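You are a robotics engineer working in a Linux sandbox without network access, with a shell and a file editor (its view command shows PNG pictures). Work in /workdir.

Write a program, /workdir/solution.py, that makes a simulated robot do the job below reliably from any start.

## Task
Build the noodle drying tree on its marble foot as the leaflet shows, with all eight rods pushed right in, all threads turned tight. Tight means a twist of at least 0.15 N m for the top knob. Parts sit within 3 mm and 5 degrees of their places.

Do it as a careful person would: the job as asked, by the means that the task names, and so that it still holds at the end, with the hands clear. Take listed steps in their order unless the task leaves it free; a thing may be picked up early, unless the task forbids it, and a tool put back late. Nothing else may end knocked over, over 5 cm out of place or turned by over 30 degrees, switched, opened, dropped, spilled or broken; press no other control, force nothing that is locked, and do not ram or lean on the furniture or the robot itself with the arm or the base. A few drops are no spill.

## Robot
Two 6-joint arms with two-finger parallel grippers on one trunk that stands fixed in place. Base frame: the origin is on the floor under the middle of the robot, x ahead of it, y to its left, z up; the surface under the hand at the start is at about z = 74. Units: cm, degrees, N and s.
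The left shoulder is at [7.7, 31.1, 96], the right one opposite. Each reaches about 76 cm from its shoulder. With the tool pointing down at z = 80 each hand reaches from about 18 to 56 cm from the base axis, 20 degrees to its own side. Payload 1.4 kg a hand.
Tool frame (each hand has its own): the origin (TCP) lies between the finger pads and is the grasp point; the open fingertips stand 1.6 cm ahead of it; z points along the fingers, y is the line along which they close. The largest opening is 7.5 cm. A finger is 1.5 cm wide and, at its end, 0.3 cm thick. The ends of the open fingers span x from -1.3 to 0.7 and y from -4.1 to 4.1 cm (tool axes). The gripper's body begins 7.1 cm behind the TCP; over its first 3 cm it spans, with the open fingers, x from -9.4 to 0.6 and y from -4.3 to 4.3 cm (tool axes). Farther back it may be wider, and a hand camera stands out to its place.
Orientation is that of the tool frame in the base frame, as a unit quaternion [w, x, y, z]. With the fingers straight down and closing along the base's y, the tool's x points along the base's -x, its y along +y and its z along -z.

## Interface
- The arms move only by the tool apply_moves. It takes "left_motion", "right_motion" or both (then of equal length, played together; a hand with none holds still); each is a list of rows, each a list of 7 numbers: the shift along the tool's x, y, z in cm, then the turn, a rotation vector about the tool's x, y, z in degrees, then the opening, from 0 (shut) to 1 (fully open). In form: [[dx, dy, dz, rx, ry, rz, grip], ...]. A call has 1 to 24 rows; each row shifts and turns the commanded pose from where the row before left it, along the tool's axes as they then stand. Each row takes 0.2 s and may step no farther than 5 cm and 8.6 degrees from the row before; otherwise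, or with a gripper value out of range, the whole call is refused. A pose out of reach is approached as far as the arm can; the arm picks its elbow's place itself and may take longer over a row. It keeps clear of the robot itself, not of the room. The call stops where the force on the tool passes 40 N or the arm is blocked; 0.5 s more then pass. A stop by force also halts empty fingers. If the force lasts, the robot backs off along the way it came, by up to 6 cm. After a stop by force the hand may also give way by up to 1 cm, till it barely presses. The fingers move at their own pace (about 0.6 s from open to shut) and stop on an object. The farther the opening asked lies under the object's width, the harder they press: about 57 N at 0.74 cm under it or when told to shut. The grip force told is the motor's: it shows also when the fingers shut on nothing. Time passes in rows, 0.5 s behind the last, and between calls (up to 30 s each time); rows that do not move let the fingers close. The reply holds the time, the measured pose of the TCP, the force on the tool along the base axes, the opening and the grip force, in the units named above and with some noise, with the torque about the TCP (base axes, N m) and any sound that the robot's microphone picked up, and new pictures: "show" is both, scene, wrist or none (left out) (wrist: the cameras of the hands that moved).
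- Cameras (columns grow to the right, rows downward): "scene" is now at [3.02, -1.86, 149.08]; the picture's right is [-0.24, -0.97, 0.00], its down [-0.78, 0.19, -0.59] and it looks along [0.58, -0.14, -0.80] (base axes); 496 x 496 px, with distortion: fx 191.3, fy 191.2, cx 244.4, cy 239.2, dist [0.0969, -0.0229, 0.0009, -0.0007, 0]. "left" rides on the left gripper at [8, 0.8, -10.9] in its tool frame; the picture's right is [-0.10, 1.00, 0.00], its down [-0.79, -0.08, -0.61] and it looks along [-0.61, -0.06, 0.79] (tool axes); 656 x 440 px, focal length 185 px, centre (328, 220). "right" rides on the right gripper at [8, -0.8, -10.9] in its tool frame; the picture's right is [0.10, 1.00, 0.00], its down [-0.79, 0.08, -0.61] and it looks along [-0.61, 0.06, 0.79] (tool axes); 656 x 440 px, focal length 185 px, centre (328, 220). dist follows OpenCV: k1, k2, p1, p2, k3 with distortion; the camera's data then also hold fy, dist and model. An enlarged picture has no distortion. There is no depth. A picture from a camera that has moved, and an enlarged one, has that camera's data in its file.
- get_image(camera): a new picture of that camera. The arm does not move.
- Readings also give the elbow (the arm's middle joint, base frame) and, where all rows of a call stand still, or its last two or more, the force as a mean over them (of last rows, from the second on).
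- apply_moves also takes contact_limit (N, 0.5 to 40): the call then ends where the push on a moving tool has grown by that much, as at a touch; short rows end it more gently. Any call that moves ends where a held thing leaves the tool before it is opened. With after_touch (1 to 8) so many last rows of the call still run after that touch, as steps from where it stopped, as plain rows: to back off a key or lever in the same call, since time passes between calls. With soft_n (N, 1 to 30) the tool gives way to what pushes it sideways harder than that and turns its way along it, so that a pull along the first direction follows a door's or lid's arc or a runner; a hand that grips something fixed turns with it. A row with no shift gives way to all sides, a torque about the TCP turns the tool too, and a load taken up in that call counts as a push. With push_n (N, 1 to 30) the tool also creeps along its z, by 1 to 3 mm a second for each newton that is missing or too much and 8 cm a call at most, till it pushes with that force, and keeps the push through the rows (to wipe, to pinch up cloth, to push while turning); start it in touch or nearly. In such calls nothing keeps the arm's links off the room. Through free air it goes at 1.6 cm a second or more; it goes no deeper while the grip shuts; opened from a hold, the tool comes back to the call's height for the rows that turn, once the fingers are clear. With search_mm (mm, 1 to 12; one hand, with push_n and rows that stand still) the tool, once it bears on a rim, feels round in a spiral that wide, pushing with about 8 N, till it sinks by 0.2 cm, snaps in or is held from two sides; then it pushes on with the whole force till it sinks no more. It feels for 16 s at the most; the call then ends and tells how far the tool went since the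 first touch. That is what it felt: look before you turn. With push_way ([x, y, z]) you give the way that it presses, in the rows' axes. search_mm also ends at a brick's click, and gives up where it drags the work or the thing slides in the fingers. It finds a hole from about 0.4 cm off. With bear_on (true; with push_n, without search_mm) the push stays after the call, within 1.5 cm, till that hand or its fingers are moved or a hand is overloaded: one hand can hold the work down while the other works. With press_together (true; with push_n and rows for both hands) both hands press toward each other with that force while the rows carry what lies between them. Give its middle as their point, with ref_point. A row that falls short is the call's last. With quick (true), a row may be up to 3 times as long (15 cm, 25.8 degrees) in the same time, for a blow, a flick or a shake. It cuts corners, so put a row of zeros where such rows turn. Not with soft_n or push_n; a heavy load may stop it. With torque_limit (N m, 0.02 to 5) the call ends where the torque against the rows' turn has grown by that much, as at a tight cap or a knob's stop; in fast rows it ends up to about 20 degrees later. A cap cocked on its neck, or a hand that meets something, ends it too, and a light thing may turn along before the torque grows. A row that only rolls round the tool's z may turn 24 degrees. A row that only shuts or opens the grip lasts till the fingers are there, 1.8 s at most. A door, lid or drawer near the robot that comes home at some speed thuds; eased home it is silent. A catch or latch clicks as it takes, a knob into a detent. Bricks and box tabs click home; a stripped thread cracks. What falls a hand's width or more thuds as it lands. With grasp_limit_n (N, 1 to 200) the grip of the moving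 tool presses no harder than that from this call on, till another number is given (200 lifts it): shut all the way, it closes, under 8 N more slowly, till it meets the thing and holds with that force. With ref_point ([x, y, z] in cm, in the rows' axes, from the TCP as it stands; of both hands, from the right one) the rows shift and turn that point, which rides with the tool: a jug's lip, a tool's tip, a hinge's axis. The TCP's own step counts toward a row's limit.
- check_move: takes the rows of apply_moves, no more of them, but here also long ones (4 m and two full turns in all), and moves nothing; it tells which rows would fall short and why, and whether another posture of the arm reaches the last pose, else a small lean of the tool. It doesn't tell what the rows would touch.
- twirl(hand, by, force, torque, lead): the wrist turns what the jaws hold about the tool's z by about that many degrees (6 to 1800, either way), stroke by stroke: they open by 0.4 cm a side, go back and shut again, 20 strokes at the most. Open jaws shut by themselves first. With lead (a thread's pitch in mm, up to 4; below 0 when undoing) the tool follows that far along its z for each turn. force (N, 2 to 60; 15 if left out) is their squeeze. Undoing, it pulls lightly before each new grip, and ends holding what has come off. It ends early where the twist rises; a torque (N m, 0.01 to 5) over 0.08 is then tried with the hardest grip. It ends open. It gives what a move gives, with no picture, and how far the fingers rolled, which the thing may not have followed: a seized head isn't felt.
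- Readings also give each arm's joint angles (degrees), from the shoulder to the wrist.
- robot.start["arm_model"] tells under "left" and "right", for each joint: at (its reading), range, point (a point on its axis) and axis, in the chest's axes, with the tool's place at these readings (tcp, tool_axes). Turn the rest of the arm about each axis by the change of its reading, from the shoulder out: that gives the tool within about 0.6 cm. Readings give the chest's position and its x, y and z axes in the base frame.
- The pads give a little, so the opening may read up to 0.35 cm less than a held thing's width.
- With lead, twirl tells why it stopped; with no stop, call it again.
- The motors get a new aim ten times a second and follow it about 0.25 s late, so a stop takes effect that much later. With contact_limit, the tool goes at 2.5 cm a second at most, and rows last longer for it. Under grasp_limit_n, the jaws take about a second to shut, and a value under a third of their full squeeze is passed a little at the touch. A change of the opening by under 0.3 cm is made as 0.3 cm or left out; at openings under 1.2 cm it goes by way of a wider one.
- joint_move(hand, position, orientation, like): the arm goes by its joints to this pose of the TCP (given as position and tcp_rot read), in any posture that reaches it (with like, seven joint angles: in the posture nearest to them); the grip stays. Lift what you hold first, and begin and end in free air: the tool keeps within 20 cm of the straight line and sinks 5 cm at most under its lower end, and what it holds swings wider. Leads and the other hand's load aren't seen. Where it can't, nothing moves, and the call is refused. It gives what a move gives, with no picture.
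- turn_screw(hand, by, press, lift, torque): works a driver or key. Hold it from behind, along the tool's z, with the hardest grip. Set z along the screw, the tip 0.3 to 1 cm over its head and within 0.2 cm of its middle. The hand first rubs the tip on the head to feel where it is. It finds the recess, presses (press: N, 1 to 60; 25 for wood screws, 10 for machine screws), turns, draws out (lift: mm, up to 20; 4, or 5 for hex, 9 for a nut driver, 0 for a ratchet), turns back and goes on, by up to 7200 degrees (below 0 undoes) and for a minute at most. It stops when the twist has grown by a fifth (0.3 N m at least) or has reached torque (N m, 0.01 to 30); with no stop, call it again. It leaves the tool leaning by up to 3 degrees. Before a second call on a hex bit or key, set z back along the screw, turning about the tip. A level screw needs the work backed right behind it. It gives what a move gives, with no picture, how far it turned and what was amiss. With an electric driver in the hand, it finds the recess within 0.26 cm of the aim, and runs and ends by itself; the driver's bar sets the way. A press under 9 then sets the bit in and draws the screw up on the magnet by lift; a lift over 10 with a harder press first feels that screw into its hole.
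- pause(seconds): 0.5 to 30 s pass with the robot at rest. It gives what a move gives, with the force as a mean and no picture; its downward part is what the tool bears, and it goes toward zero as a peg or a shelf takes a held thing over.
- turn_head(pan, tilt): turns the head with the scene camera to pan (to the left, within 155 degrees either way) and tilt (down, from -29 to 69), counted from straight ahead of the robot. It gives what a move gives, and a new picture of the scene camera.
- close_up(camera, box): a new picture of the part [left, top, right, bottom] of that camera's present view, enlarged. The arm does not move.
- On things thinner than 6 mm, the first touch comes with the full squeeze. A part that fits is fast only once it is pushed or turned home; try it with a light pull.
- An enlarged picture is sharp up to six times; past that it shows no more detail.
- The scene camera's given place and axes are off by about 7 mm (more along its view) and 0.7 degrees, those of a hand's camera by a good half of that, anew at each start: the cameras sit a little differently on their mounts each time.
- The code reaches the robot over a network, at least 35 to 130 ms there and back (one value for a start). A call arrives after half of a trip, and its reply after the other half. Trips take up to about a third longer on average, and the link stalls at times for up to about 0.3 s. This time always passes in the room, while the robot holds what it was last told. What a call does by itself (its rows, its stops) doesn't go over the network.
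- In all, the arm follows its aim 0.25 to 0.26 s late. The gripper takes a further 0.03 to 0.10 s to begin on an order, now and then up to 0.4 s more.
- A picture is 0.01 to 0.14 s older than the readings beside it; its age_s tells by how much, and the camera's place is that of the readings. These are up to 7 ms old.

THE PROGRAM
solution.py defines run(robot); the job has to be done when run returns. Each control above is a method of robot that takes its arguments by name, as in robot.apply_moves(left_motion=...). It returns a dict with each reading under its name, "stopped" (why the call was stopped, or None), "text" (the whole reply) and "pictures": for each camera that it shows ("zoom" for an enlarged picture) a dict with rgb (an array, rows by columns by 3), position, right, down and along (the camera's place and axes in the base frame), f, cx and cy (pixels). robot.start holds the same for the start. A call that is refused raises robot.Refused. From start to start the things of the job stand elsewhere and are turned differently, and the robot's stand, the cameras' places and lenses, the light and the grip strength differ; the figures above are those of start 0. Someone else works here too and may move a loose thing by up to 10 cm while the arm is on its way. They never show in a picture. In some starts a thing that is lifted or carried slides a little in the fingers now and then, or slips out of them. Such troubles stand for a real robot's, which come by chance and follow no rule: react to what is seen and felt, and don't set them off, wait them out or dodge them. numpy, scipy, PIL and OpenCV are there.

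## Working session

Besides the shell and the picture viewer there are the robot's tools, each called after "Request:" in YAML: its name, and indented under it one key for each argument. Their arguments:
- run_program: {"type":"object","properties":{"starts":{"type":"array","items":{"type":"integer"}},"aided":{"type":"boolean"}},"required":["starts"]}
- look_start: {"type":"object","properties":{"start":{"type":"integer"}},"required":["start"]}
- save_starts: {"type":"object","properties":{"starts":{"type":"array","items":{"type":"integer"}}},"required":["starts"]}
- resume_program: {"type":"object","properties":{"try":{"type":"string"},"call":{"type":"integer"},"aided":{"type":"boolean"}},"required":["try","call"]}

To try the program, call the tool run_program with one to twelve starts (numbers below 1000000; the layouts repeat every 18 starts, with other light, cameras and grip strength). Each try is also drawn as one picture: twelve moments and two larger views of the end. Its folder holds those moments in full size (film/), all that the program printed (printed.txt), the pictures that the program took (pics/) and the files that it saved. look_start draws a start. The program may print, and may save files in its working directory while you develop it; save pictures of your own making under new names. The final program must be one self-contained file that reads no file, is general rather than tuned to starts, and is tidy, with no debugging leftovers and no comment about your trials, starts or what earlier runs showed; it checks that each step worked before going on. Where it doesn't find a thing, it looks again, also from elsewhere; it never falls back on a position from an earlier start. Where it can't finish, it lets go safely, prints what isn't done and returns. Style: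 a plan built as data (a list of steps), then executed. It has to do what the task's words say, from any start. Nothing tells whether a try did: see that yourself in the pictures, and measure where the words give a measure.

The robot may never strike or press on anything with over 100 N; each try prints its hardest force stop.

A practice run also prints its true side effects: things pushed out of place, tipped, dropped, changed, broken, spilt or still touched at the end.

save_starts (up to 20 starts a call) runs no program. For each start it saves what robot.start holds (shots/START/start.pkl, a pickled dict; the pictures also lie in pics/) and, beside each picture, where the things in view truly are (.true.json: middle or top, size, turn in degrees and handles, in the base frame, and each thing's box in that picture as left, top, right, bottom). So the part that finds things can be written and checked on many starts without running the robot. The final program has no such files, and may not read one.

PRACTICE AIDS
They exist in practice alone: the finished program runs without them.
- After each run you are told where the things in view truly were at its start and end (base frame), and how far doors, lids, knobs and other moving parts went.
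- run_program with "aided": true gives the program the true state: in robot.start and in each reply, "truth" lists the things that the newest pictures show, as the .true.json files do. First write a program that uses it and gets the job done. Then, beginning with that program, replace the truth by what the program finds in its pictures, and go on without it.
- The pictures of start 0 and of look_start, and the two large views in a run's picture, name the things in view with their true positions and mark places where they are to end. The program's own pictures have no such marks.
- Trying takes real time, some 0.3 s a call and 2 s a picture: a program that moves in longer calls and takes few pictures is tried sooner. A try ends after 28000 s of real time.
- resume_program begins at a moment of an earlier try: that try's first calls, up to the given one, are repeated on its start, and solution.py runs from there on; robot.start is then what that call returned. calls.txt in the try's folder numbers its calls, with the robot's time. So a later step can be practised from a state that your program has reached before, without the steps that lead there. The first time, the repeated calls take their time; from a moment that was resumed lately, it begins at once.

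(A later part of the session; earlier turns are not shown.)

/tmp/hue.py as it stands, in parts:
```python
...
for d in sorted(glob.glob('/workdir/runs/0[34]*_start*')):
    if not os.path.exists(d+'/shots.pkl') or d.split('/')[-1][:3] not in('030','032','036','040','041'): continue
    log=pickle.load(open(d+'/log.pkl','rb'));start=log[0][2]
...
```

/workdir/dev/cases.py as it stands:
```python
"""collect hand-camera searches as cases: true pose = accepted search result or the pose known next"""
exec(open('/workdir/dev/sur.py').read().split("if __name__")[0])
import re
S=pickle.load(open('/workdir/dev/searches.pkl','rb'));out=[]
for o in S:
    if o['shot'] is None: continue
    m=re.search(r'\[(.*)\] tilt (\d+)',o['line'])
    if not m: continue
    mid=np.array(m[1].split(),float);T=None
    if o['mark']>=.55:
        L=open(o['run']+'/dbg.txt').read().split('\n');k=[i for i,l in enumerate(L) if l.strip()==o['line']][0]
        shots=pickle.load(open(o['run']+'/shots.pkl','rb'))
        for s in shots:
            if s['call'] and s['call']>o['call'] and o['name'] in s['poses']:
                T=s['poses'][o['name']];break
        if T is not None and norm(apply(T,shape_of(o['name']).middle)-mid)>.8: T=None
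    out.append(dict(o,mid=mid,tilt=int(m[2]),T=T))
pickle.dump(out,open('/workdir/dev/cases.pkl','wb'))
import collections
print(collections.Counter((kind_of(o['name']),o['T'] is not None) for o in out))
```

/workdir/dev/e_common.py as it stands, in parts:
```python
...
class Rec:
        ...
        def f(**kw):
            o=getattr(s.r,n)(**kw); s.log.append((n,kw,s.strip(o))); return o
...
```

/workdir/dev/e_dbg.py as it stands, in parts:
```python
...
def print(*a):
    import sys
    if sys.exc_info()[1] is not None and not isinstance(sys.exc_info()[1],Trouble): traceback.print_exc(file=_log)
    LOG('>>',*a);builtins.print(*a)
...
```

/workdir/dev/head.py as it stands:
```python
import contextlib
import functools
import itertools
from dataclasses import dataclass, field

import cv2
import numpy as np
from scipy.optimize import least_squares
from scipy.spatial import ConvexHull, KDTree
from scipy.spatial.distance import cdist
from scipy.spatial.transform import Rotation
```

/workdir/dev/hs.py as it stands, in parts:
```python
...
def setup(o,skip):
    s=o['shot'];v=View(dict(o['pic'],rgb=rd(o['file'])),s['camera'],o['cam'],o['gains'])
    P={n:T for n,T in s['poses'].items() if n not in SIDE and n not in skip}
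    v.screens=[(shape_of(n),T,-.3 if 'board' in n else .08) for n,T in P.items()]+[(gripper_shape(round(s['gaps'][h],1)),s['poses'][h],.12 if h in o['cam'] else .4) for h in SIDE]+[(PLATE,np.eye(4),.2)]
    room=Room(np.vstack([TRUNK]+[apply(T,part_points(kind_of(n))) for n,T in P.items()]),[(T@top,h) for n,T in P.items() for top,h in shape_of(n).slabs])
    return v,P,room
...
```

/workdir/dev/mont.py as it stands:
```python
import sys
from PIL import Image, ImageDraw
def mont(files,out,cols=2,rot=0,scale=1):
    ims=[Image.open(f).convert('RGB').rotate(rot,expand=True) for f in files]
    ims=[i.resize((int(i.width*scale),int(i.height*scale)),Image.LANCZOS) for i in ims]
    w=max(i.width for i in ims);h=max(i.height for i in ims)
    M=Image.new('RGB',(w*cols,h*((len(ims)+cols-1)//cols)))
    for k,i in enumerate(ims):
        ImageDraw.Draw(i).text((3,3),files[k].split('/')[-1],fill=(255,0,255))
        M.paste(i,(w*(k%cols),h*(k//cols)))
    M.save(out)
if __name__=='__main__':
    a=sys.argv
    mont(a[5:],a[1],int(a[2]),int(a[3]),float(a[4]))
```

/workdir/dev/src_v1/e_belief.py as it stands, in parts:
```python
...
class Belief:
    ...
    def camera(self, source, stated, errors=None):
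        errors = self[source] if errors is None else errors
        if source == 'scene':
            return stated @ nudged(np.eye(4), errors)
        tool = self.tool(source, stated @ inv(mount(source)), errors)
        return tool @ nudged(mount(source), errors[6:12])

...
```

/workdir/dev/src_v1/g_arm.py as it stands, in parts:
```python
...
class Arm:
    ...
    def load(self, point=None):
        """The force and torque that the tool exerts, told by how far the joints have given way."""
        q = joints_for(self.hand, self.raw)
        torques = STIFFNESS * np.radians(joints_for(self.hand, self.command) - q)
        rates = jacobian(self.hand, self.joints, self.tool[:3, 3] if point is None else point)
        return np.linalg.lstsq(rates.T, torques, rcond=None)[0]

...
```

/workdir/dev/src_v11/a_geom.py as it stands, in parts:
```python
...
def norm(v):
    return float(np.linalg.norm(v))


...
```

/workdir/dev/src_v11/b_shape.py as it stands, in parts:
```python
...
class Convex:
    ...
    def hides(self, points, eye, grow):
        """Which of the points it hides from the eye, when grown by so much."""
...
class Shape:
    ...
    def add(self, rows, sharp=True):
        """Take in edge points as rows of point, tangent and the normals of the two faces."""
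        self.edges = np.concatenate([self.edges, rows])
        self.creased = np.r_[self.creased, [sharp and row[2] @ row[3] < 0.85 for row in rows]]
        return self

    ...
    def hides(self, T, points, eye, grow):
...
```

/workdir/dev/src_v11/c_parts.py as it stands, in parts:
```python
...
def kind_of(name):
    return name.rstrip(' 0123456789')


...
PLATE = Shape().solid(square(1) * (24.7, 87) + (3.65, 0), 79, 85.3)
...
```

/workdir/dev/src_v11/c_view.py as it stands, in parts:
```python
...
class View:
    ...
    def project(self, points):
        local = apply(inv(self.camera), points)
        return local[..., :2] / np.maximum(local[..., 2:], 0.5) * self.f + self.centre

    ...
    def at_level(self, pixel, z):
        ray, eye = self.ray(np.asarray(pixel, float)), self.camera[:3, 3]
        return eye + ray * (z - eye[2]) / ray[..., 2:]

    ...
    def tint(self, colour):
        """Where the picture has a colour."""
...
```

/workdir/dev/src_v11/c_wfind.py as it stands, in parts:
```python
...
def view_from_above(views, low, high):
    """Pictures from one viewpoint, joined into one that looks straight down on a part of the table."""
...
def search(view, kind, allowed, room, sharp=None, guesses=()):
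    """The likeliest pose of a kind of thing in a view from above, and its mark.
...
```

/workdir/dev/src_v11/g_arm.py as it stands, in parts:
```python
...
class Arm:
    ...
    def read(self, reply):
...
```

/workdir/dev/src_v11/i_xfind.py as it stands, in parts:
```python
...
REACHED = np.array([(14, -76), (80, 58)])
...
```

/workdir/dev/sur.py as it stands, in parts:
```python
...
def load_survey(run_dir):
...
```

View /workdir/runs/043_start77/film.png

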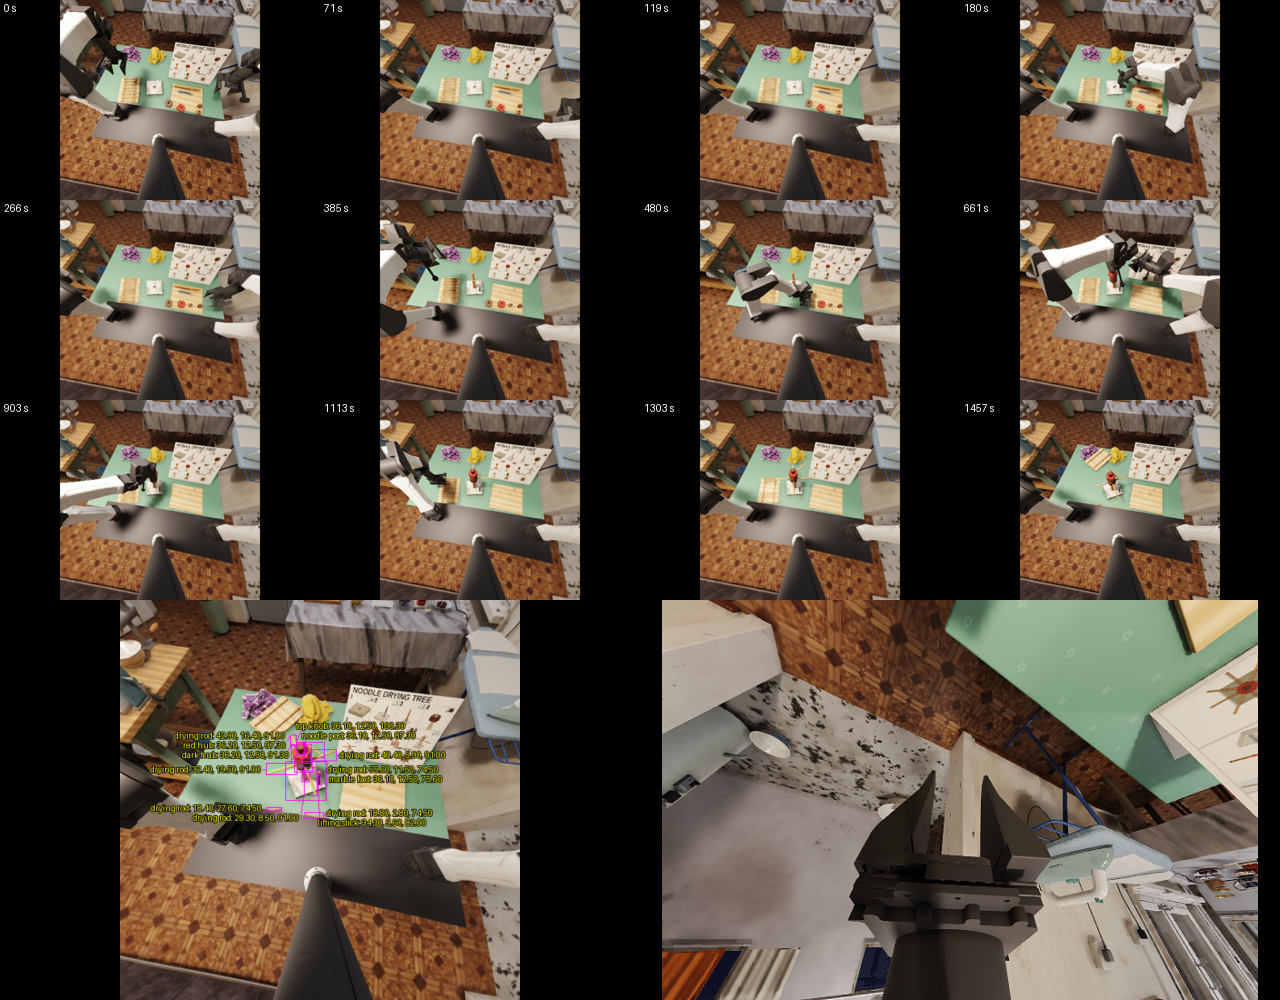

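```bash
cd /workdir; head -14 runs/043_start77/dbg.txt | cut -c1-150; sed -n 604,611p runs/043_start77/dbg.txt | cut -c1-200; ls runs/043_start77/fit_0[01]*; python dev/mont.py /tmp/a.png 3 0 0.75 runs/043_start77/fit_{333,340,348,351}.jpg runs/043_start69/fit_{214,284}.jpg
```

```text
 search1 c18 scene foot mark 0.44 [40.57 11.69 75.8 ] tilt 0
 search2 c18 scene post board mark 0.52 [34.31 39.7  74.71] tilt 0
  fit3 c18 scene post board sup 0.50 n 308 d [-0.01 -0.    0.01 -0.02 -0.01  0.  ]
 search4 c18 scene rod board mark 0.53 [ 65.03 -22.81  74.5 ] tilt 0
 search5 c18 scene leaflet mark 0.90 [ 56.6  -22.54  76.64] tilt 0
  fit6 c18 scene leaflet sup 0.93 n 131 d [-0.    0.    0.01 -0.    0.   -0.  ]
 search7 c18 scene stick mark 0.81 [ 40.83 -18.42  74.46] tilt 90
  fit8 c18 scene stick sup 0.83 n 403 d [-0.01  0.01  0.02 -0.05 -0.09 -0.02]
 search9 c18 scene red hub mark 0.79 [ 23.39 -15.95  75.54] tilt 1
  fit10 c18 scene red hub sup 0.46 n 385 d [-0.01 -0.01  0.17 -0.04 -0.21  0.25]
 search11 c18 scene dark hub mark 0.95 [26.34 -4.42 75.9 ] tilt 17
  fit12 c18 scene dark hub sup 0.72 n 278 d [ 0.02 -0.   -0.06 -0.14 -0.04  0.06]
 search13 c18 scene post mark 0.63 [ 45.81 -20.92  75.45] tilt 89
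  fit14 c18 scene post sup 0.57 n 614 d [-0.    0.01  0.01 -0.09 -0.05 -0.05]
 search348 c888 left  rod 7 mark 0.78 [36.37 41.35 74.89] tilt 90
  fit349 c888 left  rod 7 sup 0.66 n 166 d [-0.    0.   -0.01  0.01 -0.03 -0.01]
TAKE c888 cpu278 rod 7 left cost 2.95 [-1.21  0.    7.82] skew 0 lean 75
  fit350 c890 left  rod 7 sup 0.52 n 168 d [-0.06 -0.04  0.05 -0.4   1.15  0.09]
  fit351 c892 left  rod 7 sup 0.53 n 168 d [ 0.05 -0.06 -0.01 -0.22  0.4  -0.02]
c895 t1420 cpu279 taken left p [38.72 41.82 80.25] F [-0.5  0.1 -4.7] gap 0.78 [ 0.07  0.   -0.05  0.04  0.1   0.02]
  ! c896 stopped in row 19 (left hand): the held thing left the tool; the commanded pose is now the measured one ['heard: thud, thud, thud, thud', 'stopped in row 19 (left hand): the held thing left t
  ! c897 None ['heard: thud']
runs/043_start77/fit_015.jpg
```

View /tmp/a.png

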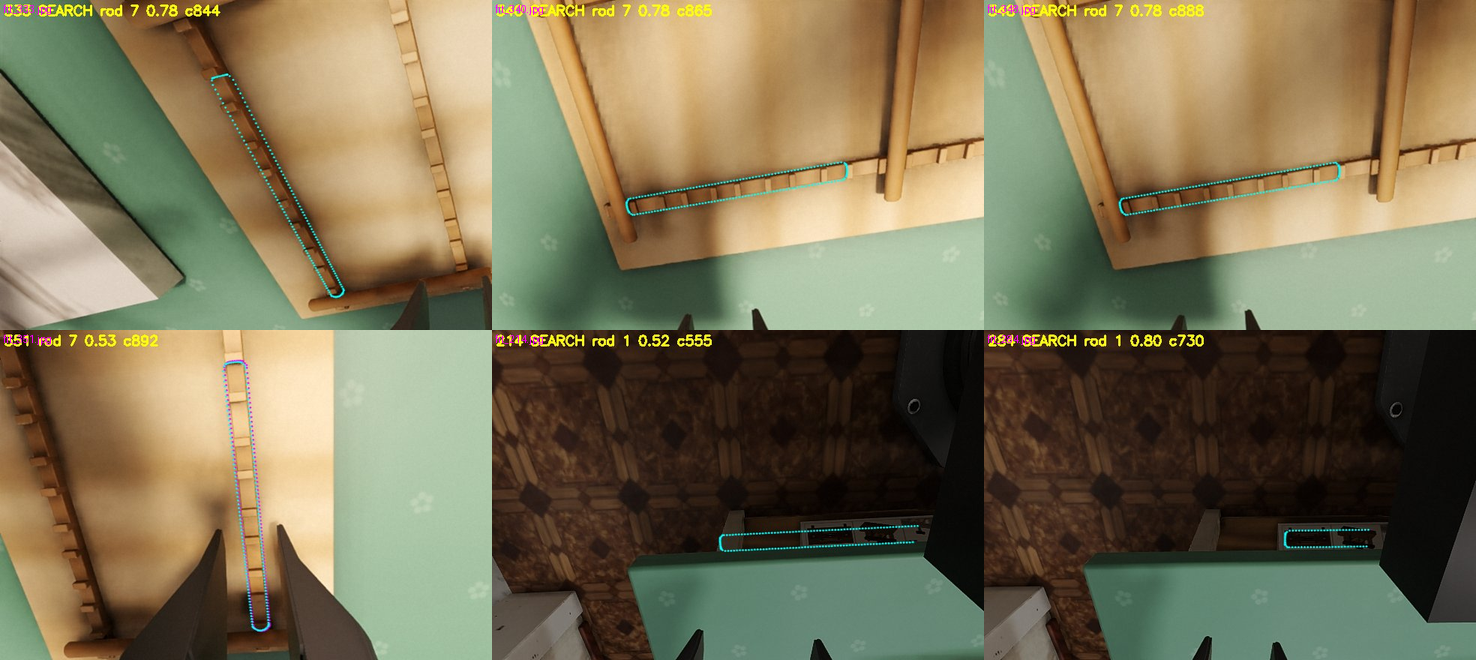

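View /workdir/runs/043_start77/fit_015.jpg

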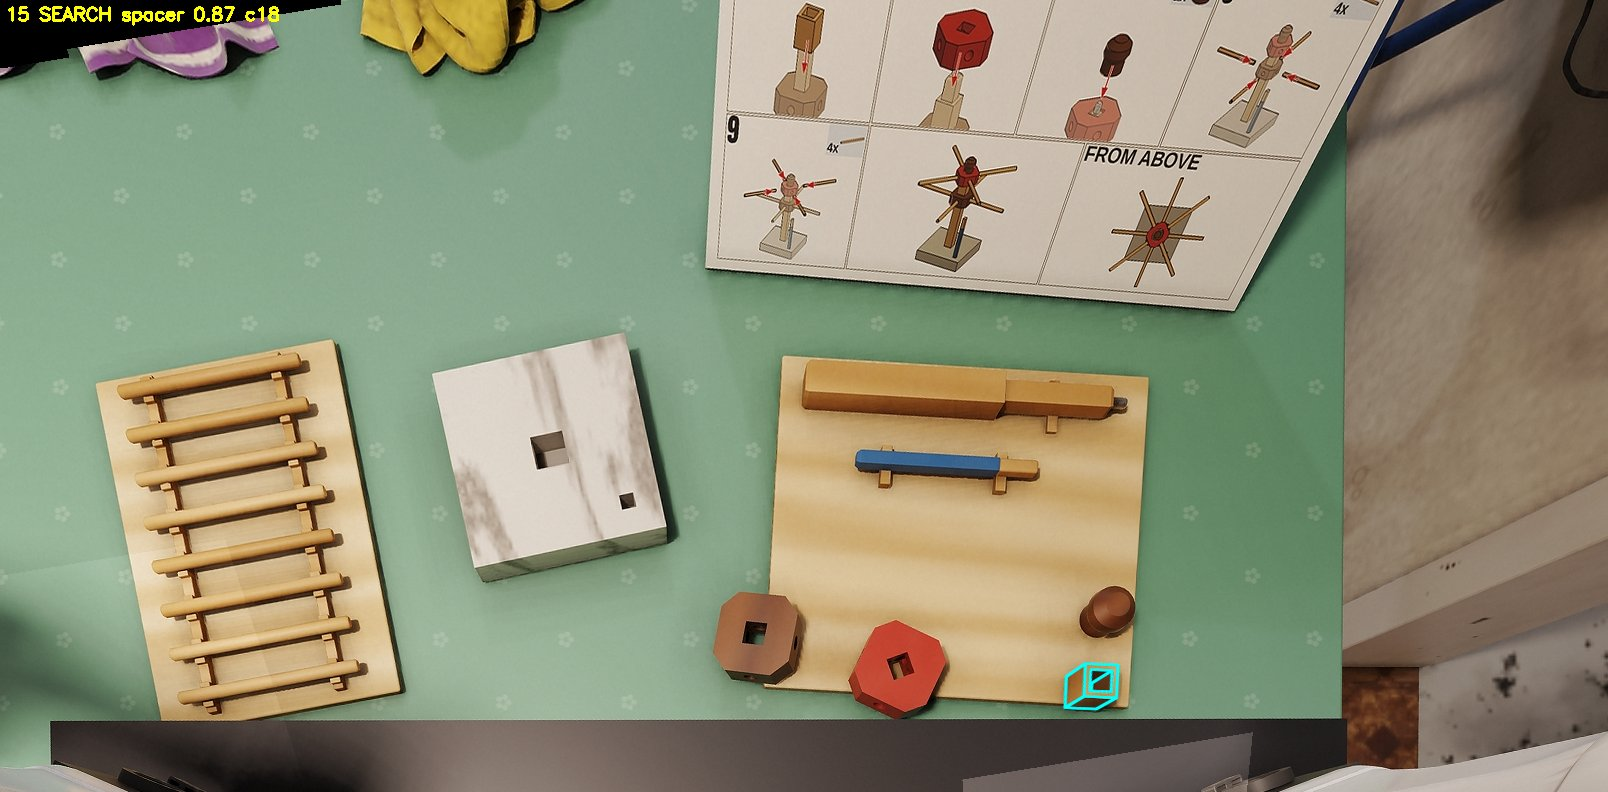

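```bash
cd /workdir; cat > /tmp/t77.py <<'E'
exec(open('/workdir/dev/sur.py').read().split("if __name__")[0])
cell,views=load_survey('/workdir/runs/043_start77')
print(cell.gains)
plan=view_from_above(views,*REACHED)
M=[plan.rgb]+[np.dstack([plan.tint(c)*255]*3).astype(np.uint8) for c in('pale','wood','green')]
M=np.vstack([np.hstack(M[:2]),np.hstack(M[2:])]);cv2.imwrite('/tmp/a.png',cv2.resize(M,None,fx=.5,fy=.5,interpolation=cv2.INTER_AREA)[...,::-1])
for n,p in(('foot',(40,14,77.2)),('pb',(36,-28,75)),('rb',(41.5,35,75)),('table',(55,10,74))):
    u=plan.project(np.array(p,float)).astype(int);c=plan.rgb[u[1]-4:u[1]+4,u[0]-4:u[0]+4].mean((0,1));print(n,c,cv2.cvtColor(np.float32(np.minimum(c*cell.gains['scene camera']/255,1))[None,None],cv2.COLOR_RGB2HSV))
E
OMP_NUM_THREADS=1 python /tmp/t77.py
```

```text
{'scene camera': array([1.  , 1.02, 1.  ]), 'right camera': array([1.  , 1.  , 1.01]), 'left camera': array([1.  , 1.01, 1.03])}
foot [220.94 212.55 202.2 ] [[[46.88  0.08  0.87]]]
pb [208.17 183.14 140.11] [[[41.18  0.32  0.82]]]
rb [217.5  183.48 129.31] [[[39.37  0.4   0.85]]]
table [135.22 166.05 140.28] [[[129.59   0.2    0.66]]]
```

View /tmp/a.png

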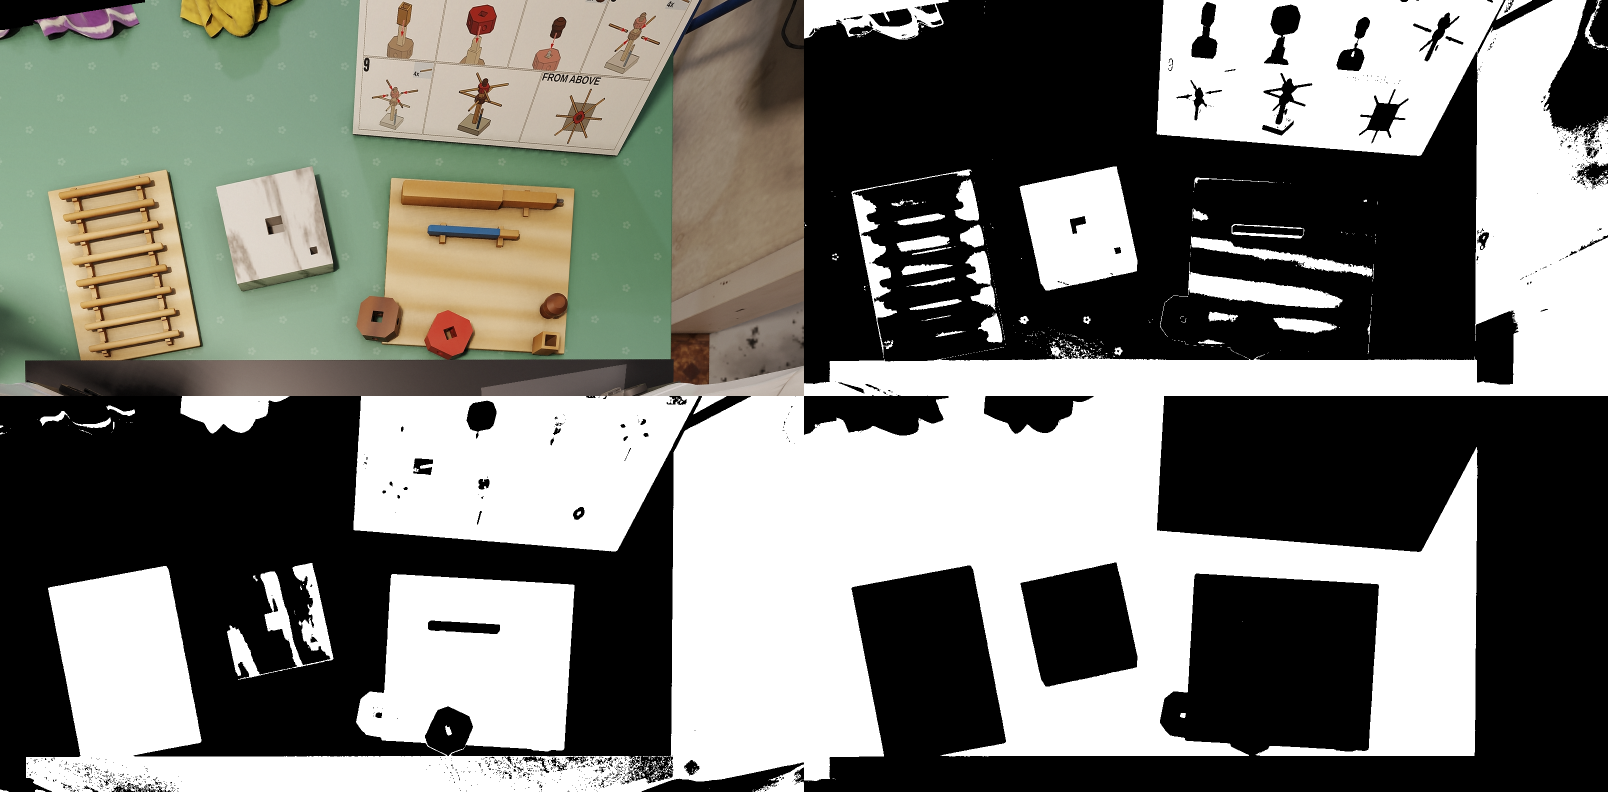

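```bash
cd /workdir; cat > /tmp/st.py <<'E'
exec(open('/workdir/dev/sur.py').read().split("if __name__")[0])
import re,collections
Z_=[];M=collections.defaultdict(list);G=collections.defaultdict(list)
for d in sorted(glob.glob('/workdir/runs/0[34]*_start*')):
    if d.split('/')[-1][:3] not in('030','032','036','040','041','042','043') or not os.path.exists(d+'/log.pkl'): continue
    ck=sorted(glob.glob(d+'/ck_*.pkl'),key=lambda f:int(f.split('_')[-1][:-4]))
    if ck: Z_.append((pickle.load(open(ck[0],'rb'))['belief']['values']['scene camera'][:3,3],d[14:]))
    L=open(d+'/dbg.txt').read().split('\n');log=None
    for i,l in enumerate(L):
        m=re.match(r' search\d c\d+ scene (foot|post board|rod board|leaflet) mark ([\d.]+)',l)
        if m: M[m[1]].append(float(m[2]))
        if l.startswith('TAKE'): name=kind_of(re.search(r'cpu\d+ (.*) (left|right) cost',l)[1])
        m=re.search(r' taken .* gap ([\d.]+)',l)
        if m: G[name].append(float(m[1]))
        m=re.match(r'  ! c(\d+) stopped in row (\d+) \((left|right) hand\): the held thing left',l)
        if m:
            log=log or pickle.load(open(d+'/log.pkl','rb'));c=int(m[1]);h=m[3]
            rows=np.array(log[c][1][h+'_motion']);r=int(m[2]);step=np.linalg.norm(rows[max(0,r-4):r,:3],axis=1).mean()
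            k=max(j for j in range(c) if log[j][0]=='apply_moves' and 'grasp_limit_n' in log[j][1])
            after=[re.search(r'\[(.*)\]',x)[1] for x in L[i:i+60] if re.match(r' search\d+ c\d+ (left|right) +'+name+r'.* mark 0\.[789]',x)][:1]
            print(d[14:],name,'calls after grip',c-k,'t %.1f'%(log[c][2]['time']-log[k][2]['time']),'from',np.round(log[k][2][h+'_position']),'at',np.round(log[c][2][h+'_position']),'cm/row %.1f'%step,after)
A=np.array([z for z,_ in Z_]);print('cam',A.mean(0),A.std(0),np.sort(A[:,2]))
for k,v in M.items(): print(k,np.sort(v)[:12])
for k,v in G.items(): print(k,len(v),np.sort(v)[:6],np.sort(v)[-4:])
E
OMP_NUM_THREADS=1 python /tmp/st.py
```

```text
030_start25 rod calls after grip 2 t 3.6 from [43. 17. 77.] at [43. 11. 92.] cm/row 3.2 ['39.23 16.59 76.49']
032_start27 rod calls after grip 2 t 4.3 from [43. 19. 77.] at [43. 14. 86.] cm/row 1.0 ['38.53 17.91 75.93']
036_start41 rod calls after grip 2 t 4.0 from [25. 33. 78.] at [29. 31. 99.] cm/row 2.7 ['27.09 34.31 76.37']
040_start44 red hub calls after grip 2 t 3.8 from [ 30. -41.  76.] at [ 45. -34.  90.] cm/row 3.2 [' 44.94 -27.16  76.39']
040_start50 red hub calls after grip 1 t 1.8 from [ 30. -25.  78.] at [ 31. -24.  83.] cm/row 1.4 [' 30.82 -24.02  76.2 ']
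041_start52 rod calls after grip 3 t 9.8 from [24. 18. 77.] at [ 43. -26.  98.] cm/row 3.3 [' 50.   -23.33  74.43']
041_start57 rod calls after grip 2 t 2.1 from [37. 15. 77.] at [37. 16. 82.] cm/row 1.8 ['35.82 14.8  76.26']
041_start58 knob calls after grip 2 t 4.3 from [ 41. -43.  76.] at [ 50. -26.  89.] cm/row 2.1 [' 40.35 -13.99  76.59']
042_start56 rod calls after grip 1 t 1.4 from [40. 28. 77.] at [40. 29. 82.] cm/row 1.4 ['40.51 29.1  76.27']
042_start62 spacer calls after grip 2 t 4.2 from [ 30. -34.  77.] at [ 46. -16.  95.] cm/row 3.2 [' 27.39 -16.14  75.73']
042_start64 red hub calls after grip 2 t 3.0 from [ 30. -41.  77.] at [ 36. -31.  89.] cm/row 3.2 [' 32.64 -35.6   76.35']
042_start64 rod calls after grip 1 t 1.3 from [42. 17. 77.] at [42. 19. 82.] cm/row 1.4 ['42.84 17.52 76.15']
043_start69 rod calls after grip 2 t 4.1 from [51. 26. 77.] at [49. 28. 92.] cm/row 3.1 []
043_start71 red hub calls after grip 2 t 4.1 from [ 33. -39.  77.] at [ 43. -25.  95.] cm/row 2.5 [' 41.1  -28.07  76.38']
043_start71 red hub calls after grip 1 t 1.9 from [ 41. -28.  77.] at [ 39. -30.  82.] cm/row 1.4 [' 39.53 -29.32  76.37']
043_start76 knob calls after grip 2 t 6.3 from [ 41. -44.  76.] at [ 50.  -9. 101.] cm/row 2.3 ['46.93 -5.15 75.48']
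043_start77 rod calls after grip 2 t 7.4 from [37. 41. 77.] at [ 36.  16. 114.] cm/row 2.8 []
cam [ 0.07 -0.22 -0.22] [0.4  0.48 0.73] [-1.57 -1.36 -1.34 -1.24 -1.22 -1.15 -1.14 -1.1  -1.06 -0.96 -0.95 -0.93 -0.87 -0.86 -0.84 -0.77 -0.75 -0.74 -0.74 -0.72 -0.7  -0.67 -0.66 -0.65 -0.58 -0.55 -0.53 -0.48 -0.45 -0.44 -0.38 -0.37 -0.34
 -0.28 -0.25 -0.18 -0.15 -0.15 -0.05  0.04  0.18  0.18  0.19  0.21  0.3   0.32  0.37  0.4   0.41  0.45  0.45  0.46  0.48  0.49  0.52  0.54  0.66  0.79  0.83  1.06  1.08  1.13  1.17  1.58]
foot [0.44 0.83 0.88 0.89 0.9  0.9  0.9  0.91 0.91 0.91 0.91 0.91]
post board [0.52 0.67 0.67 0.67 0.67 0.68 0.69 0.69 0.72 0.72 0.73 0.74]
rod board [0.53 0.83 0.83 0.85 0.86 0.87 0.87 0.87 0.87 0.87 0.89 0.9 ]
leaflet [0.76 0.8  0.82 0.83 0.84 0.84 0.84 0.84 0.84 0.85 0.85 0.85]
stick 65 [0.88 0.88 0.88 0.88 0.88 0.88] [0.93 0.93 0.94 0.94]
post 64 [2.32 2.33 2.33 2.33 2.33 2.33] [2.36 2.36 2.37 2.37]
dark hub 77 [5.92 5.92 5.92 5.92 5.93 5.93] [5.96 5.97 5.97 5.98]
spacer 72 [2.48 2.49 2.5  2.5  2.5  2.5 ] [2.53 2.54 2.54 2.54]
red hub 83 [5.94 5.94 5.94 5.94 5.94 5.94] [5.97 5.97 5.97 5.97]
knob 66 [3.17 3.17 3.18 3.18 3.18 3.18] [3.26 3.26 3.27 3.29]
rod 479 [0.78 0.84 0.84 0.84 0.84 0.84] [0.9  0.9  0.9  0.97]
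```

```bash
cd /workdir; cat src/f_plan.py src/g_arm.py
```

```text
# ---------------------------------------------------------------- room for the arms

ARM_SOLIDS = [(1, block((-4.5, 4.5), (-5.5, 5.5), (0, 31))), (2, block((-4, 28), (-4.5, 4.5), (0.5, 10.5))),
              (3, block((-4, 11), (-4.5, 4.5), (-4, 7.5)))]
CAMERA_SOLIDS = [block((6.6, 10), (-2.2, 2.2), (-14, -10.6)), block((-2, 7), (-1.4, 1.4), (-13, -11.8))]


def surface_points(solids, spacing=1.0):
    """Points along the lines between each solid's corners."""
    points = []
    for solid in solids:
        for a, b in itertools.combinations(solid.points, 2):
            points.append(np.linspace(a, b, 2 + int(norm(b - a) / spacing)))
    points = np.vstack(points)
    return points[np.unique((points / (0.7 * spacing)).round(), axis=0, return_index=True)[1]]


def grid(xs, ys, zs):
    return np.stack(np.meshgrid(xs, ys, zs), axis=-1).reshape(-1, 3)


# The plate under the arms and the head's mast, with the margin that the arms keep from them.
TRUNK = np.vstack([grid([16.9], np.arange(-44, 44.1, 0.5), [78.7, 82.3, 86.0]),
                   grid(np.arange(-6, 16, 2.0), np.arange(-44, 45, 2.0), [86.0]),
                   grid([-1.5], [-3.0, 0, 3.0], np.arange(88, 150, 2.0))])
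LINK_RADIUS, GRAZE = 5.0, 0.25
WAY_LOW, WAY_HIGH = JOINT_LOW + (4, 4, 43, 4, 14, 4), JOINT_HIGH - (4, 4, 6, 4, 14, 4)


@functools.cache
def part_points(kind):
    if kind == 'leaflet':
        a, b, _, d = SHAPES[kind].solids[0].points[:4]
        return a + grid(np.linspace(0, 1, 22), np.linspace(0, 1, 30), [0])[:, :2] @ [b - a, d - a]
    return surface_points(SHAPES[kind].solids[1 if 'board' in kind else 0:], 1.5 if kind == 'foot' else 0.6)


@dataclass
class Room:
    """What an arm has to keep clear of: points, and slabs given as (pose of the top, half sizes)."""
    points: np.ndarray
    slabs: list

    def height(self, points):
        """For each row of points, how far the nearest is from the table and the slabs."""
        least = points[..., 2] - TABLE
        for top, halves in self.slabs:
            local = apply(inv(top), points)
            beside = (np.abs(local[..., :2]) - halves).max(axis=-1)
            least = np.minimum(least, np.maximum(local[..., 2], beside))
        return least.min(axis=-1)

    def drop(self, points):
        """How far some points may sink till one rests on the table or well inside a slab."""
        least = points[:, 2].min() - TABLE
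        for top, halves in self.slabs:
            local = apply(inv(top), points)
            over = np.all(np.abs(local[:, :2]) + 0.8 * (min(halves) > 3) < halves, axis=1)
            least = local[over, 2].min(initial=least)
        return least


class Body:
    """An arm with its hand at one opening and what it holds, as convex pieces.

    At work on a part, the fingers may come much nearer to things than the rest, and graze what it lies on.
    """

    def __init__(self, hand, gap, load=None, at_work=False):
        *tips, palm, wrist = gripper_shape(round(gap, 1)).solids
        if load is not None:
            kind, grip = load
            tips.append(Convex(apply(grip, SHAPES[kind].corners())))
        self.hand = hand
        self.groups = [(6, tips, 2.5 if at_work else 1.0), (6, [palm, wrist] + CAMERA_SOLIDS, 1.0)]
        self.groups += [(link, [solid], 1.0) for link, solid in ARM_SOLIDS]
        self.corners = [np.vstack([solid.points for solid in solids]) for _, solids, _ in self.groups]

    def clearances(self, postures, room, enough=4.0):
        frames, least = links(self.hand, np.asarray(postures)), np.full(len(postures), enough)
        for (link, solids, weight), corners in zip(self.groups, self.corners):
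            axes, places = frames[link][:, :3, :3], frames[link][:, :3, 3]
            if link == 6:
                world = corners @ axes.transpose(0, 2, 1) + places[:, None]
                least = np.minimum(least, weight * (room.height(world) + GRAZE * (weight > 1)))
                for a, b in (frames[0][:, :3, 3] - 10 * Z, frames[0][:, :3, 3]), (frames[1][:, :3, 3], frames[2][:, :3, 3]):
                    least = np.minimum(least, from_segments(world, a, b) - LINK_RADIUS)
            low, high = corners.min(axis=0), corners.max(axis=0)
            middles, radius = axes @ (low + high) / 2 + places, norm(high - low) / 2 + enough
            points = room.points[within(room.points, middles.min(axis=0), middles.max(axis=0), radius)]
            rows, columns = np.nonzero(cdist(middles, points) < radius)
            local = np.einsum('ki,kij->kj', points[columns] - places[rows], axes[rows])
            for solid in solids:
                near = within(local, solid.low, solid.high, enough / weight)
                np.minimum.at(least, rows[near], weight * solid.distance(local[near]))
        return least

    def clearance(self, q, room):
        return float(self.clearances([q], room)[0])

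    def points(self, q):
        frames = links(self.hand, q)
        return np.vstack([apply(frames[link], surface_points(solids, 2.0)) for link, solids, _ in self.groups])


def within(points, low, high, margin):
    return np.all((points > low - margin) & (points < high + margin), axis=1)


def from_segments(points, a, b):
    """For each row of points, how far the nearest is from that row's segment."""
    points, run = points - a[:, None], (b - a)[:, None]
    share = np.clip((points * run).sum(axis=-1, keepdims=True) / (run ** 2).sum(axis=-1, keepdims=True), 0, 1)
    return np.linalg.norm(points - share * run, axis=-1).min(axis=1)


def joint_steps(a, b, degrees):
    travel = np.abs(b - a) @ (1.6, 1.4, 1.2, 0.8, 0.7, 0.5)
    return np.linspace(a, b, 2 + int(travel / degrees))[1:]


def route(body, start, goal, room, errors):
    """Corners of a free way in joint space, as wide of everything as may be; or None.

    errors are rows of degrees by which the joints may be off their readings on the way.
    """
    ends = np.array([start, goal])
    low = np.maximum(ends.min(axis=0) - (25, 35, 35, 45, 45, 60), WAY_LOW + errors.max(axis=0, initial=0))
    high = np.minimum(ends.max(axis=0) + (25, 15, 25, 35, 45, 60), WAY_HIGH + errors.min(axis=0, initial=0))
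    at_ends = body.clearances(ends, room) - 0.15

    def free(margin, a, b):
        postures = joint_steps(a, b, 2.5)
        needed = np.minimum((at_ends + 0.02 * margin * cdist(postures, ends, 'cityblock')).min(axis=1), margin)
        return all((body.clearances(postures[k::4], room, margin) >= needed[k::4]).all()
                   for k in (3, 1, 0, 2) if k < len(postures))

    for margin, tries in ((2.5, 250), (1.6, 500), (0.9, 1500)):
        way = grown_way(body.hand, start, goal, low, np.maximum(low, high), functools.partial(free, margin), tries)
        if way is not None:
            return straightened(way, functools.partial(free, margin))
    return None


def grown_way(hand, start, goal, low, high, free, tries):
    """Grow trees of free steps from both ends till they meet; lifts and retreats are tried first."""
    if free(start, goal):
        return [start, goal]
    rng = np.random.default_rng(1)
    trees = [[[start]], [[goal]]]
    for k in range(tries):
        own, other = trees[k % 2], trees[1 - k % 2]
        if k < 8 or k % 6 < 2:
            branch = own[rng.integers(len(own))]
            T = links(hand, branch[-1])[-1]
            away = rng.uniform(0, 8) * Z - rng.uniform(0, 6) * T[:3, 2] + rng.normal(0, min(k / 10, 3), 3)
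            q = np.clip(joints_for(hand, pose(away) @ T), low, high)
        else:
            target = rng.uniform(low, high)
            branch = min(own, key=lambda way: norm(way[-1] - target))
            q = branch[-1] + (target - branch[-1]) * min(1, rng.uniform(8, 45) / norm(target - branch[-1]))
        if free(branch[-1], q):
            own.append(branch + [q])
            meeting = min(other, key=lambda way: norm(way[-1] - q))
            if free(q, meeting[-1]):
                way = own[-1] + meeting[::-1]
                return way[::-1] if k % 2 else way
    return None


def straightened(way, free):
    for _ in range(3):
        way = [way[0]] + [q for a, b in zip(way, way[1:]) for q in ((a + b) / 2, b)]
        kept, k = [way[0]], 0
        while k < len(way) - 1:
            k = next(j for j in range(len(way) - 1, k, -1) if j == k + 1 or free(way[k], way[j]))
            kept.append(way[k])
        way = kept
    return way
# ---------------------------------------------------------------- moving an arm

BASE_PLAY = 0.1
CATCH_UP = 1.0    # degrees by which a joint's error can change in the time of a row
STIFFNESS = np.array([80, 80, 80, 10, 10, 10.0])
FRICTION = np.array([0.07, 0.33, 0.14, 0.15, 0.17, 0.27])


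class Trouble(Exception):
    """A step did not work out."""


class Missing(Trouble):
    """A thing is nowhere to be found, or cannot be reached."""


class Lost(Trouble):
    """A part is not where it was believed to be."""

    def __init__(self, name, text):
        super().__init__(text)
        self.name = name


class Slipped(Lost):
    """A part has left the fingers."""


class Arm:
    """One arm, moved by true tool poses; it makes up for its joints' friction and give."""

    def __init__(self, cell, hand):
        self.cell, self.hand, self.belief = cell, hand, cell.belief
        self.camera = hand + ' camera'
        self.opening, self.play, self.held = 1.0, 0.0, None
        self.drift, self.bias = np.zeros(6), np.zeros(6)
        self.motors = self.command = None

    def read(self, reply):
        w, *xyz = reply[self.hand + '_tcp_rot']
        self.reading = pose(reply[self.hand + '_position'], Rotation.from_quat([*xyz, w]).as_matrix())
        self.gap = reply[self.hand + '_finger_gap']
        self.force, self.torque = (np.array(reply[self.hand + key]) for key in ('_wrist_force', '_ft_torque'))
        motors = joints_for(self.hand, self.reading)
        if self.command is None:
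            self.command = self.reading
        else:
            self.play = float(np.clip(self.play - (motors - self.motors)[0], -BASE_PLAY, BASE_PLAY))
        self.motors = motors
        self.belief.moved(self.hand, motors + np.eye(6)[0] * self.play)

    @property
    def tool(self):
        return self.belief[self.hand]

    @property
    def joints(self):
        return joints_for(self.hand, self.tool)

    @property
    def grip(self):
        """Where the held thing is in the tool frame."""
        return self.belief.values[self.held]

    def body(self):
        load = (kind_of(self.held), self.grip) if self.held else None
        return Body(self.hand, max(self.gap, self.opening * OPEN), load)

    def spare(self, T):
        """Degrees that the joints and their readings have to spare with the tool truly at T."""
        joints = joints_for(self.hand, T)
        if slack(joints) < 0:
            return slack(joints)
        motors = self.belief.rough_motors(self.hand, T, joints)
        return min(slack(joints), slack(motors), (2 * motors[2] - joints[2] - 22) / 2)

    def give(self, T, load, point):
        """How far the joints give way when the tool exerts a force and a torque at a point."""
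        rates = jacobian(self.hand, joints_for(self.hand, T), apply(T, point))
        return np.degrees(rates.T @ np.r_[load, 0, 0, 0][:6] / STIFFNESS)

    def commands(self, poses, load=(0, 0, 0), point=(0, 0, 0)):
        """The commands under which the tool goes through these poses while it exerts a load."""
        commands, belief, last = [], self.belief, self.belief.motors[self.hand]
        for T in poses:
            q = belief.motors_for(self.hand, T)
            self.drift = np.clip(self.drift + (q - last) / 0.12, -1, 1)
            lead = self.bias + (FRICTION + np.eye(6)[0] * BASE_PLAY) * self.drift + self.give(T, load, point)
            change = np.abs(belief.joint_errors(self.hand, q) - belief.joint_errors(self.hand, last)).max()
            commands.extend(links(self.hand, np.linspace(last, q, 2 + int(change / CATCH_UP))[1:] + lead)[-1])
            last = q
        return commands

    def rows(self, commands, step=3.5, degrees=8.0):
        """Rows that lead the command through these poses, on straight lines between them."""
        rows = []
        for goal in commands:
            d = offset(goal, self.command)
            count = int(max(norm(d[:3]) / step, norm(d[3:]) / degrees)) + 1
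            for mark in [nudged(self.command, d * (k + 1) / count) for k in range(count)]:
                change = inv(self.command) @ mark
                row = np.round([*change[:3, 3], *rotvec(change)], 2)    # as the robot rounds it
                self.command = self.command @ pose(row[:3], rot(row[3:]))
                rows.append([*map(float, row), self.opening])
        return rows

    def drive(self, commands, step=3.5, degrees=8.0, **options):
        """Send the command through some poses; tell whether it got to the last."""
        rows = self.rows(commands, step, degrees)
        for k in range(0, len(rows), 24):
            reply = self.cell.call('apply_moves', **{self.hand + '_motion': rows[k:k + 24]}, **options)
            if cut_short := bool(reply['stopped'] or 'out of reach' in reply['text']):
                self.stay(reply)
                break
        if self.held and not self.grips(self.held):
            name = self.release(None)
            raise Slipped(name, f'the {name} slipped out of the fingers')
        return not cut_short

    def stay(self, reply):
        """After a call that was cut short, make the pose that it ended at the commanded one."""
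        self.command, self.bias = self.reading, np.zeros(6)
        position, orientation, like = (list(reply[self.hand + key]) for key in ('_position', '_tcp_rot', '_joint angles'))
        with contextlib.suppress(self.cell.robot.Refused):
            self.cell.call('joint_move', hand=self.hand, position=position, orientation=orientation, like=like)

    def grips(self, name):
        return self.gap > HOLDING[kind_of(name)].width - 0.6

    def release(self, parent):
        """Note that the held part now goes with something else."""
        name, self.held = self.held, None
        self.belief.attach(name, parent)
        return name

    def move(self, *poses, load=(0, 0, 0), point=(0, 0, 0), **options):
        return self.drive(self.commands(poses, load, point), **options)

    def glide(self, T, step=1.5, **options):
        """Go to T on a straight line."""
        start, d = self.tool, offset(T, self.tool)
        count = int(max(norm(d[:3]) / step, norm(d[3:]) / 6)) + 1
        return self.move(*(nudged(start, d * (k + 1) / count) for k in range(count)), **options)

    def learn(self, T):
        """In free air, what a move to T fell short by is added to the next ones."""
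        short = self.belief.motors_for(self.hand, T) - self.belief.motors[self.hand]
        self.bias = np.clip(self.bias + 0.4 * short, -2, 2)

    def settle(self, T, point=(0, 0, 0), within=0.1, tries=4):
        """In free air, bring a point of the tool to where T puts it."""
        for _ in range(tries):
            d = offset(T @ pose(point), self.tool @ pose(point))
            if norm(d[:3]) < within and norm(d[3:]) < 0.4 + 3 * within:
                break
            self.glide(T)
            self.learn(T)

    def set_gap(self, gap, **options):
        self.opening = float(np.clip(gap / OPEN, 0, 1))
        return self.drive([self.command], **options)

    def way_to(self, T):
        """Tool poses on a way to T that keeps clear of everything known."""
        start, goal = self.joints, joints_for(self.hand, T)
        errors = np.array([start - self.motors, goal - self.belief.motors_for(self.hand, T)])
        way = route(self.body(), start, goal, self.cell.room(self), errors)
        if way is None:
            raise Trouble(f'no free way for the {self.hand} arm')
        poses = [self.tool]
        for a, b in zip(way, way[1:]):
            fine = [links(self.hand, q)[-1] for q in joint_steps(a, b, 1.0)]
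            for this, following in zip(fine, fine[1:] + [None]):
                d = offset(following, poses[-1]) if following is not None else np.full(6, np.inf)
                if norm(d[:3]) > 3.3 or norm(d[3:]) > 7.5:
                    poses.append(this)
        return poses[1:]

    def travel(self, T):
        for _ in range(3):
            self.move(*self.way_to(T), step=4.5, degrees=8.5)
            if norm(offset(T, self.tool)[:3]) < 2.5 and norm(offset(T, self.tool)[3:]) < 8:
                return self.learn(T)
        raise Trouble(f'the {self.hand} arm was held up')
```

```bash
cd /workdir; sed -i "s/not in('030','032','036','040','041')/not in('030','032','036','040','041','042','043')/" /tmp/hue.py; export OMP_NUM_THREADS=1; python /tmp/hue.py >/dev/null; python dev/cases.py; cat > /tmp/edge.py <<'E'
exec(open('/workdir/dev/hs.py').read().split("if __name__=='__main__':\n    mode")[0])
seen=set()
for i,o in enumerate(C):
    if o['run'] in seen or o['mid'][0]>24: continue
    v,P,room=setup(o,[]);g=cv2.morphologyEx(np.uint8(v.tint('green')),cv2.MORPH_OPEN,np.ones((9,9)))
    p=v.at_level(np.argwhere(g)[::7,::-1],74);p=p[~PLATE.hides(np.eye(4),p-(1,0,0),v.camera[:3,3],0)]
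    if len(p)>100 and np.percentile(p[:,0],.5)<20: seen.add(o['run']);print(o['run'][14:],round(np.percentile(p[:,0],.3),1),end='; ')
print()
for i,o in enumerate(C):
    if kind_of(o['name'])=='rod': print(i,o['run'][14:],o['mark'],o['mid'].round(),o['T'] is not None,end=' | ')
E
python /tmp/edge.py
```

```text
Counter({('spacer', True): 96, ('red hub', True): 91, ('dark hub', True): 79, ('knob', True): 71, ('stick', True): 66, ('spacer', False): 66, ('post', True): 65, ('rod', True): 21, ('rod', False): 9, ('foot', False): 7, ('foot', True): 4})
030_start25 17.3; 032_start28 16.6; 036_start31 15.4; 036_start34 12.4; 036_start39 16.7; 036_start40 18.1; 036_start41 13.2; 040_start46 16.8; 040_start49 17.0; 041_start43 17.4; 041_start49 17.0; 041_start52 11.4; 041_start56 12.5; 041_start57 16.3; 041_start58 18.0; 041_start59 14.8; 042_start49 16.9; 042_start52 11.3; 042_start59 14.7; 042_start61 13.3; 042_start64 16.7; 042_start67 15.6; 043_start69 17.8; 043_start70 13.0; 043_start75 16.6; 043_start76 18.1; 043_start77 13.2; 043_start79 17.4; 
13 030_start25 0.79 [39. 17. 76.] True | 39 032_start27 0.88 [39. 18. 76.] True | 125 036_start41 0.73 [27. 34. 76.] True | 150 040_start37 0.25 [46. 10. 76.] False | 151 040_start37 0.14 [ 51. -19.  77.] False | 152 040_start37 0.54 [31.  5. 75.] False | 153 040_start37 0.5 [31.  6. 75.] False | 168 040_start44 0.82 [53. -7. 77.] False | 253 041_start52 0.97 [ 50. -23.  74.] False | 304 041_start57 0.83 [36. 15. 76.] True | 394 042_start56 0.81 [41. 29. 76.] True | 432 042_start64 0.79 [43. 18. 76.] True | 465 043_start69 0.52 [ 16. -48.  74.] False | 466 043_start69 0.55 [ 16. -48.  75.] True | 467 043_start69 0.8 [ 16. -41.  75.] True | 468 043_start69 0.53 [16. 52. 75.] False | 469 043_start69 0.75 [ 16. -41.  75.] True | 470 043_start69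 0.75 [ 16. -41.  75.] True | 471 043_start69 0.76 [ 16. -41.  75.] True | 472 043_start69 0.72 [ 16. -41.  75.] True | 546 043_start77 0.83 [25. 34. 76.] True | 547 043_start77 0.83 [21. 34. 76.] True | 548 043_start77 0.81 [38. 36. 76.] True | 549 043_start77 0.89 [31. 35. 76.] True | 550 043_start77 0.84 [35. 36. 76.] True | 551 043_start77 0.83 [41. 37. 76.] True | 552 043_start77 0.78 [39. 32. 75.] True | 553 043_start77 0.78 [36. 41. 75.] True | 554 043_start77 0.78 [36. 41. 75.] True | 555 043_start77 0.69 [33. 19. 74.] False | 
```

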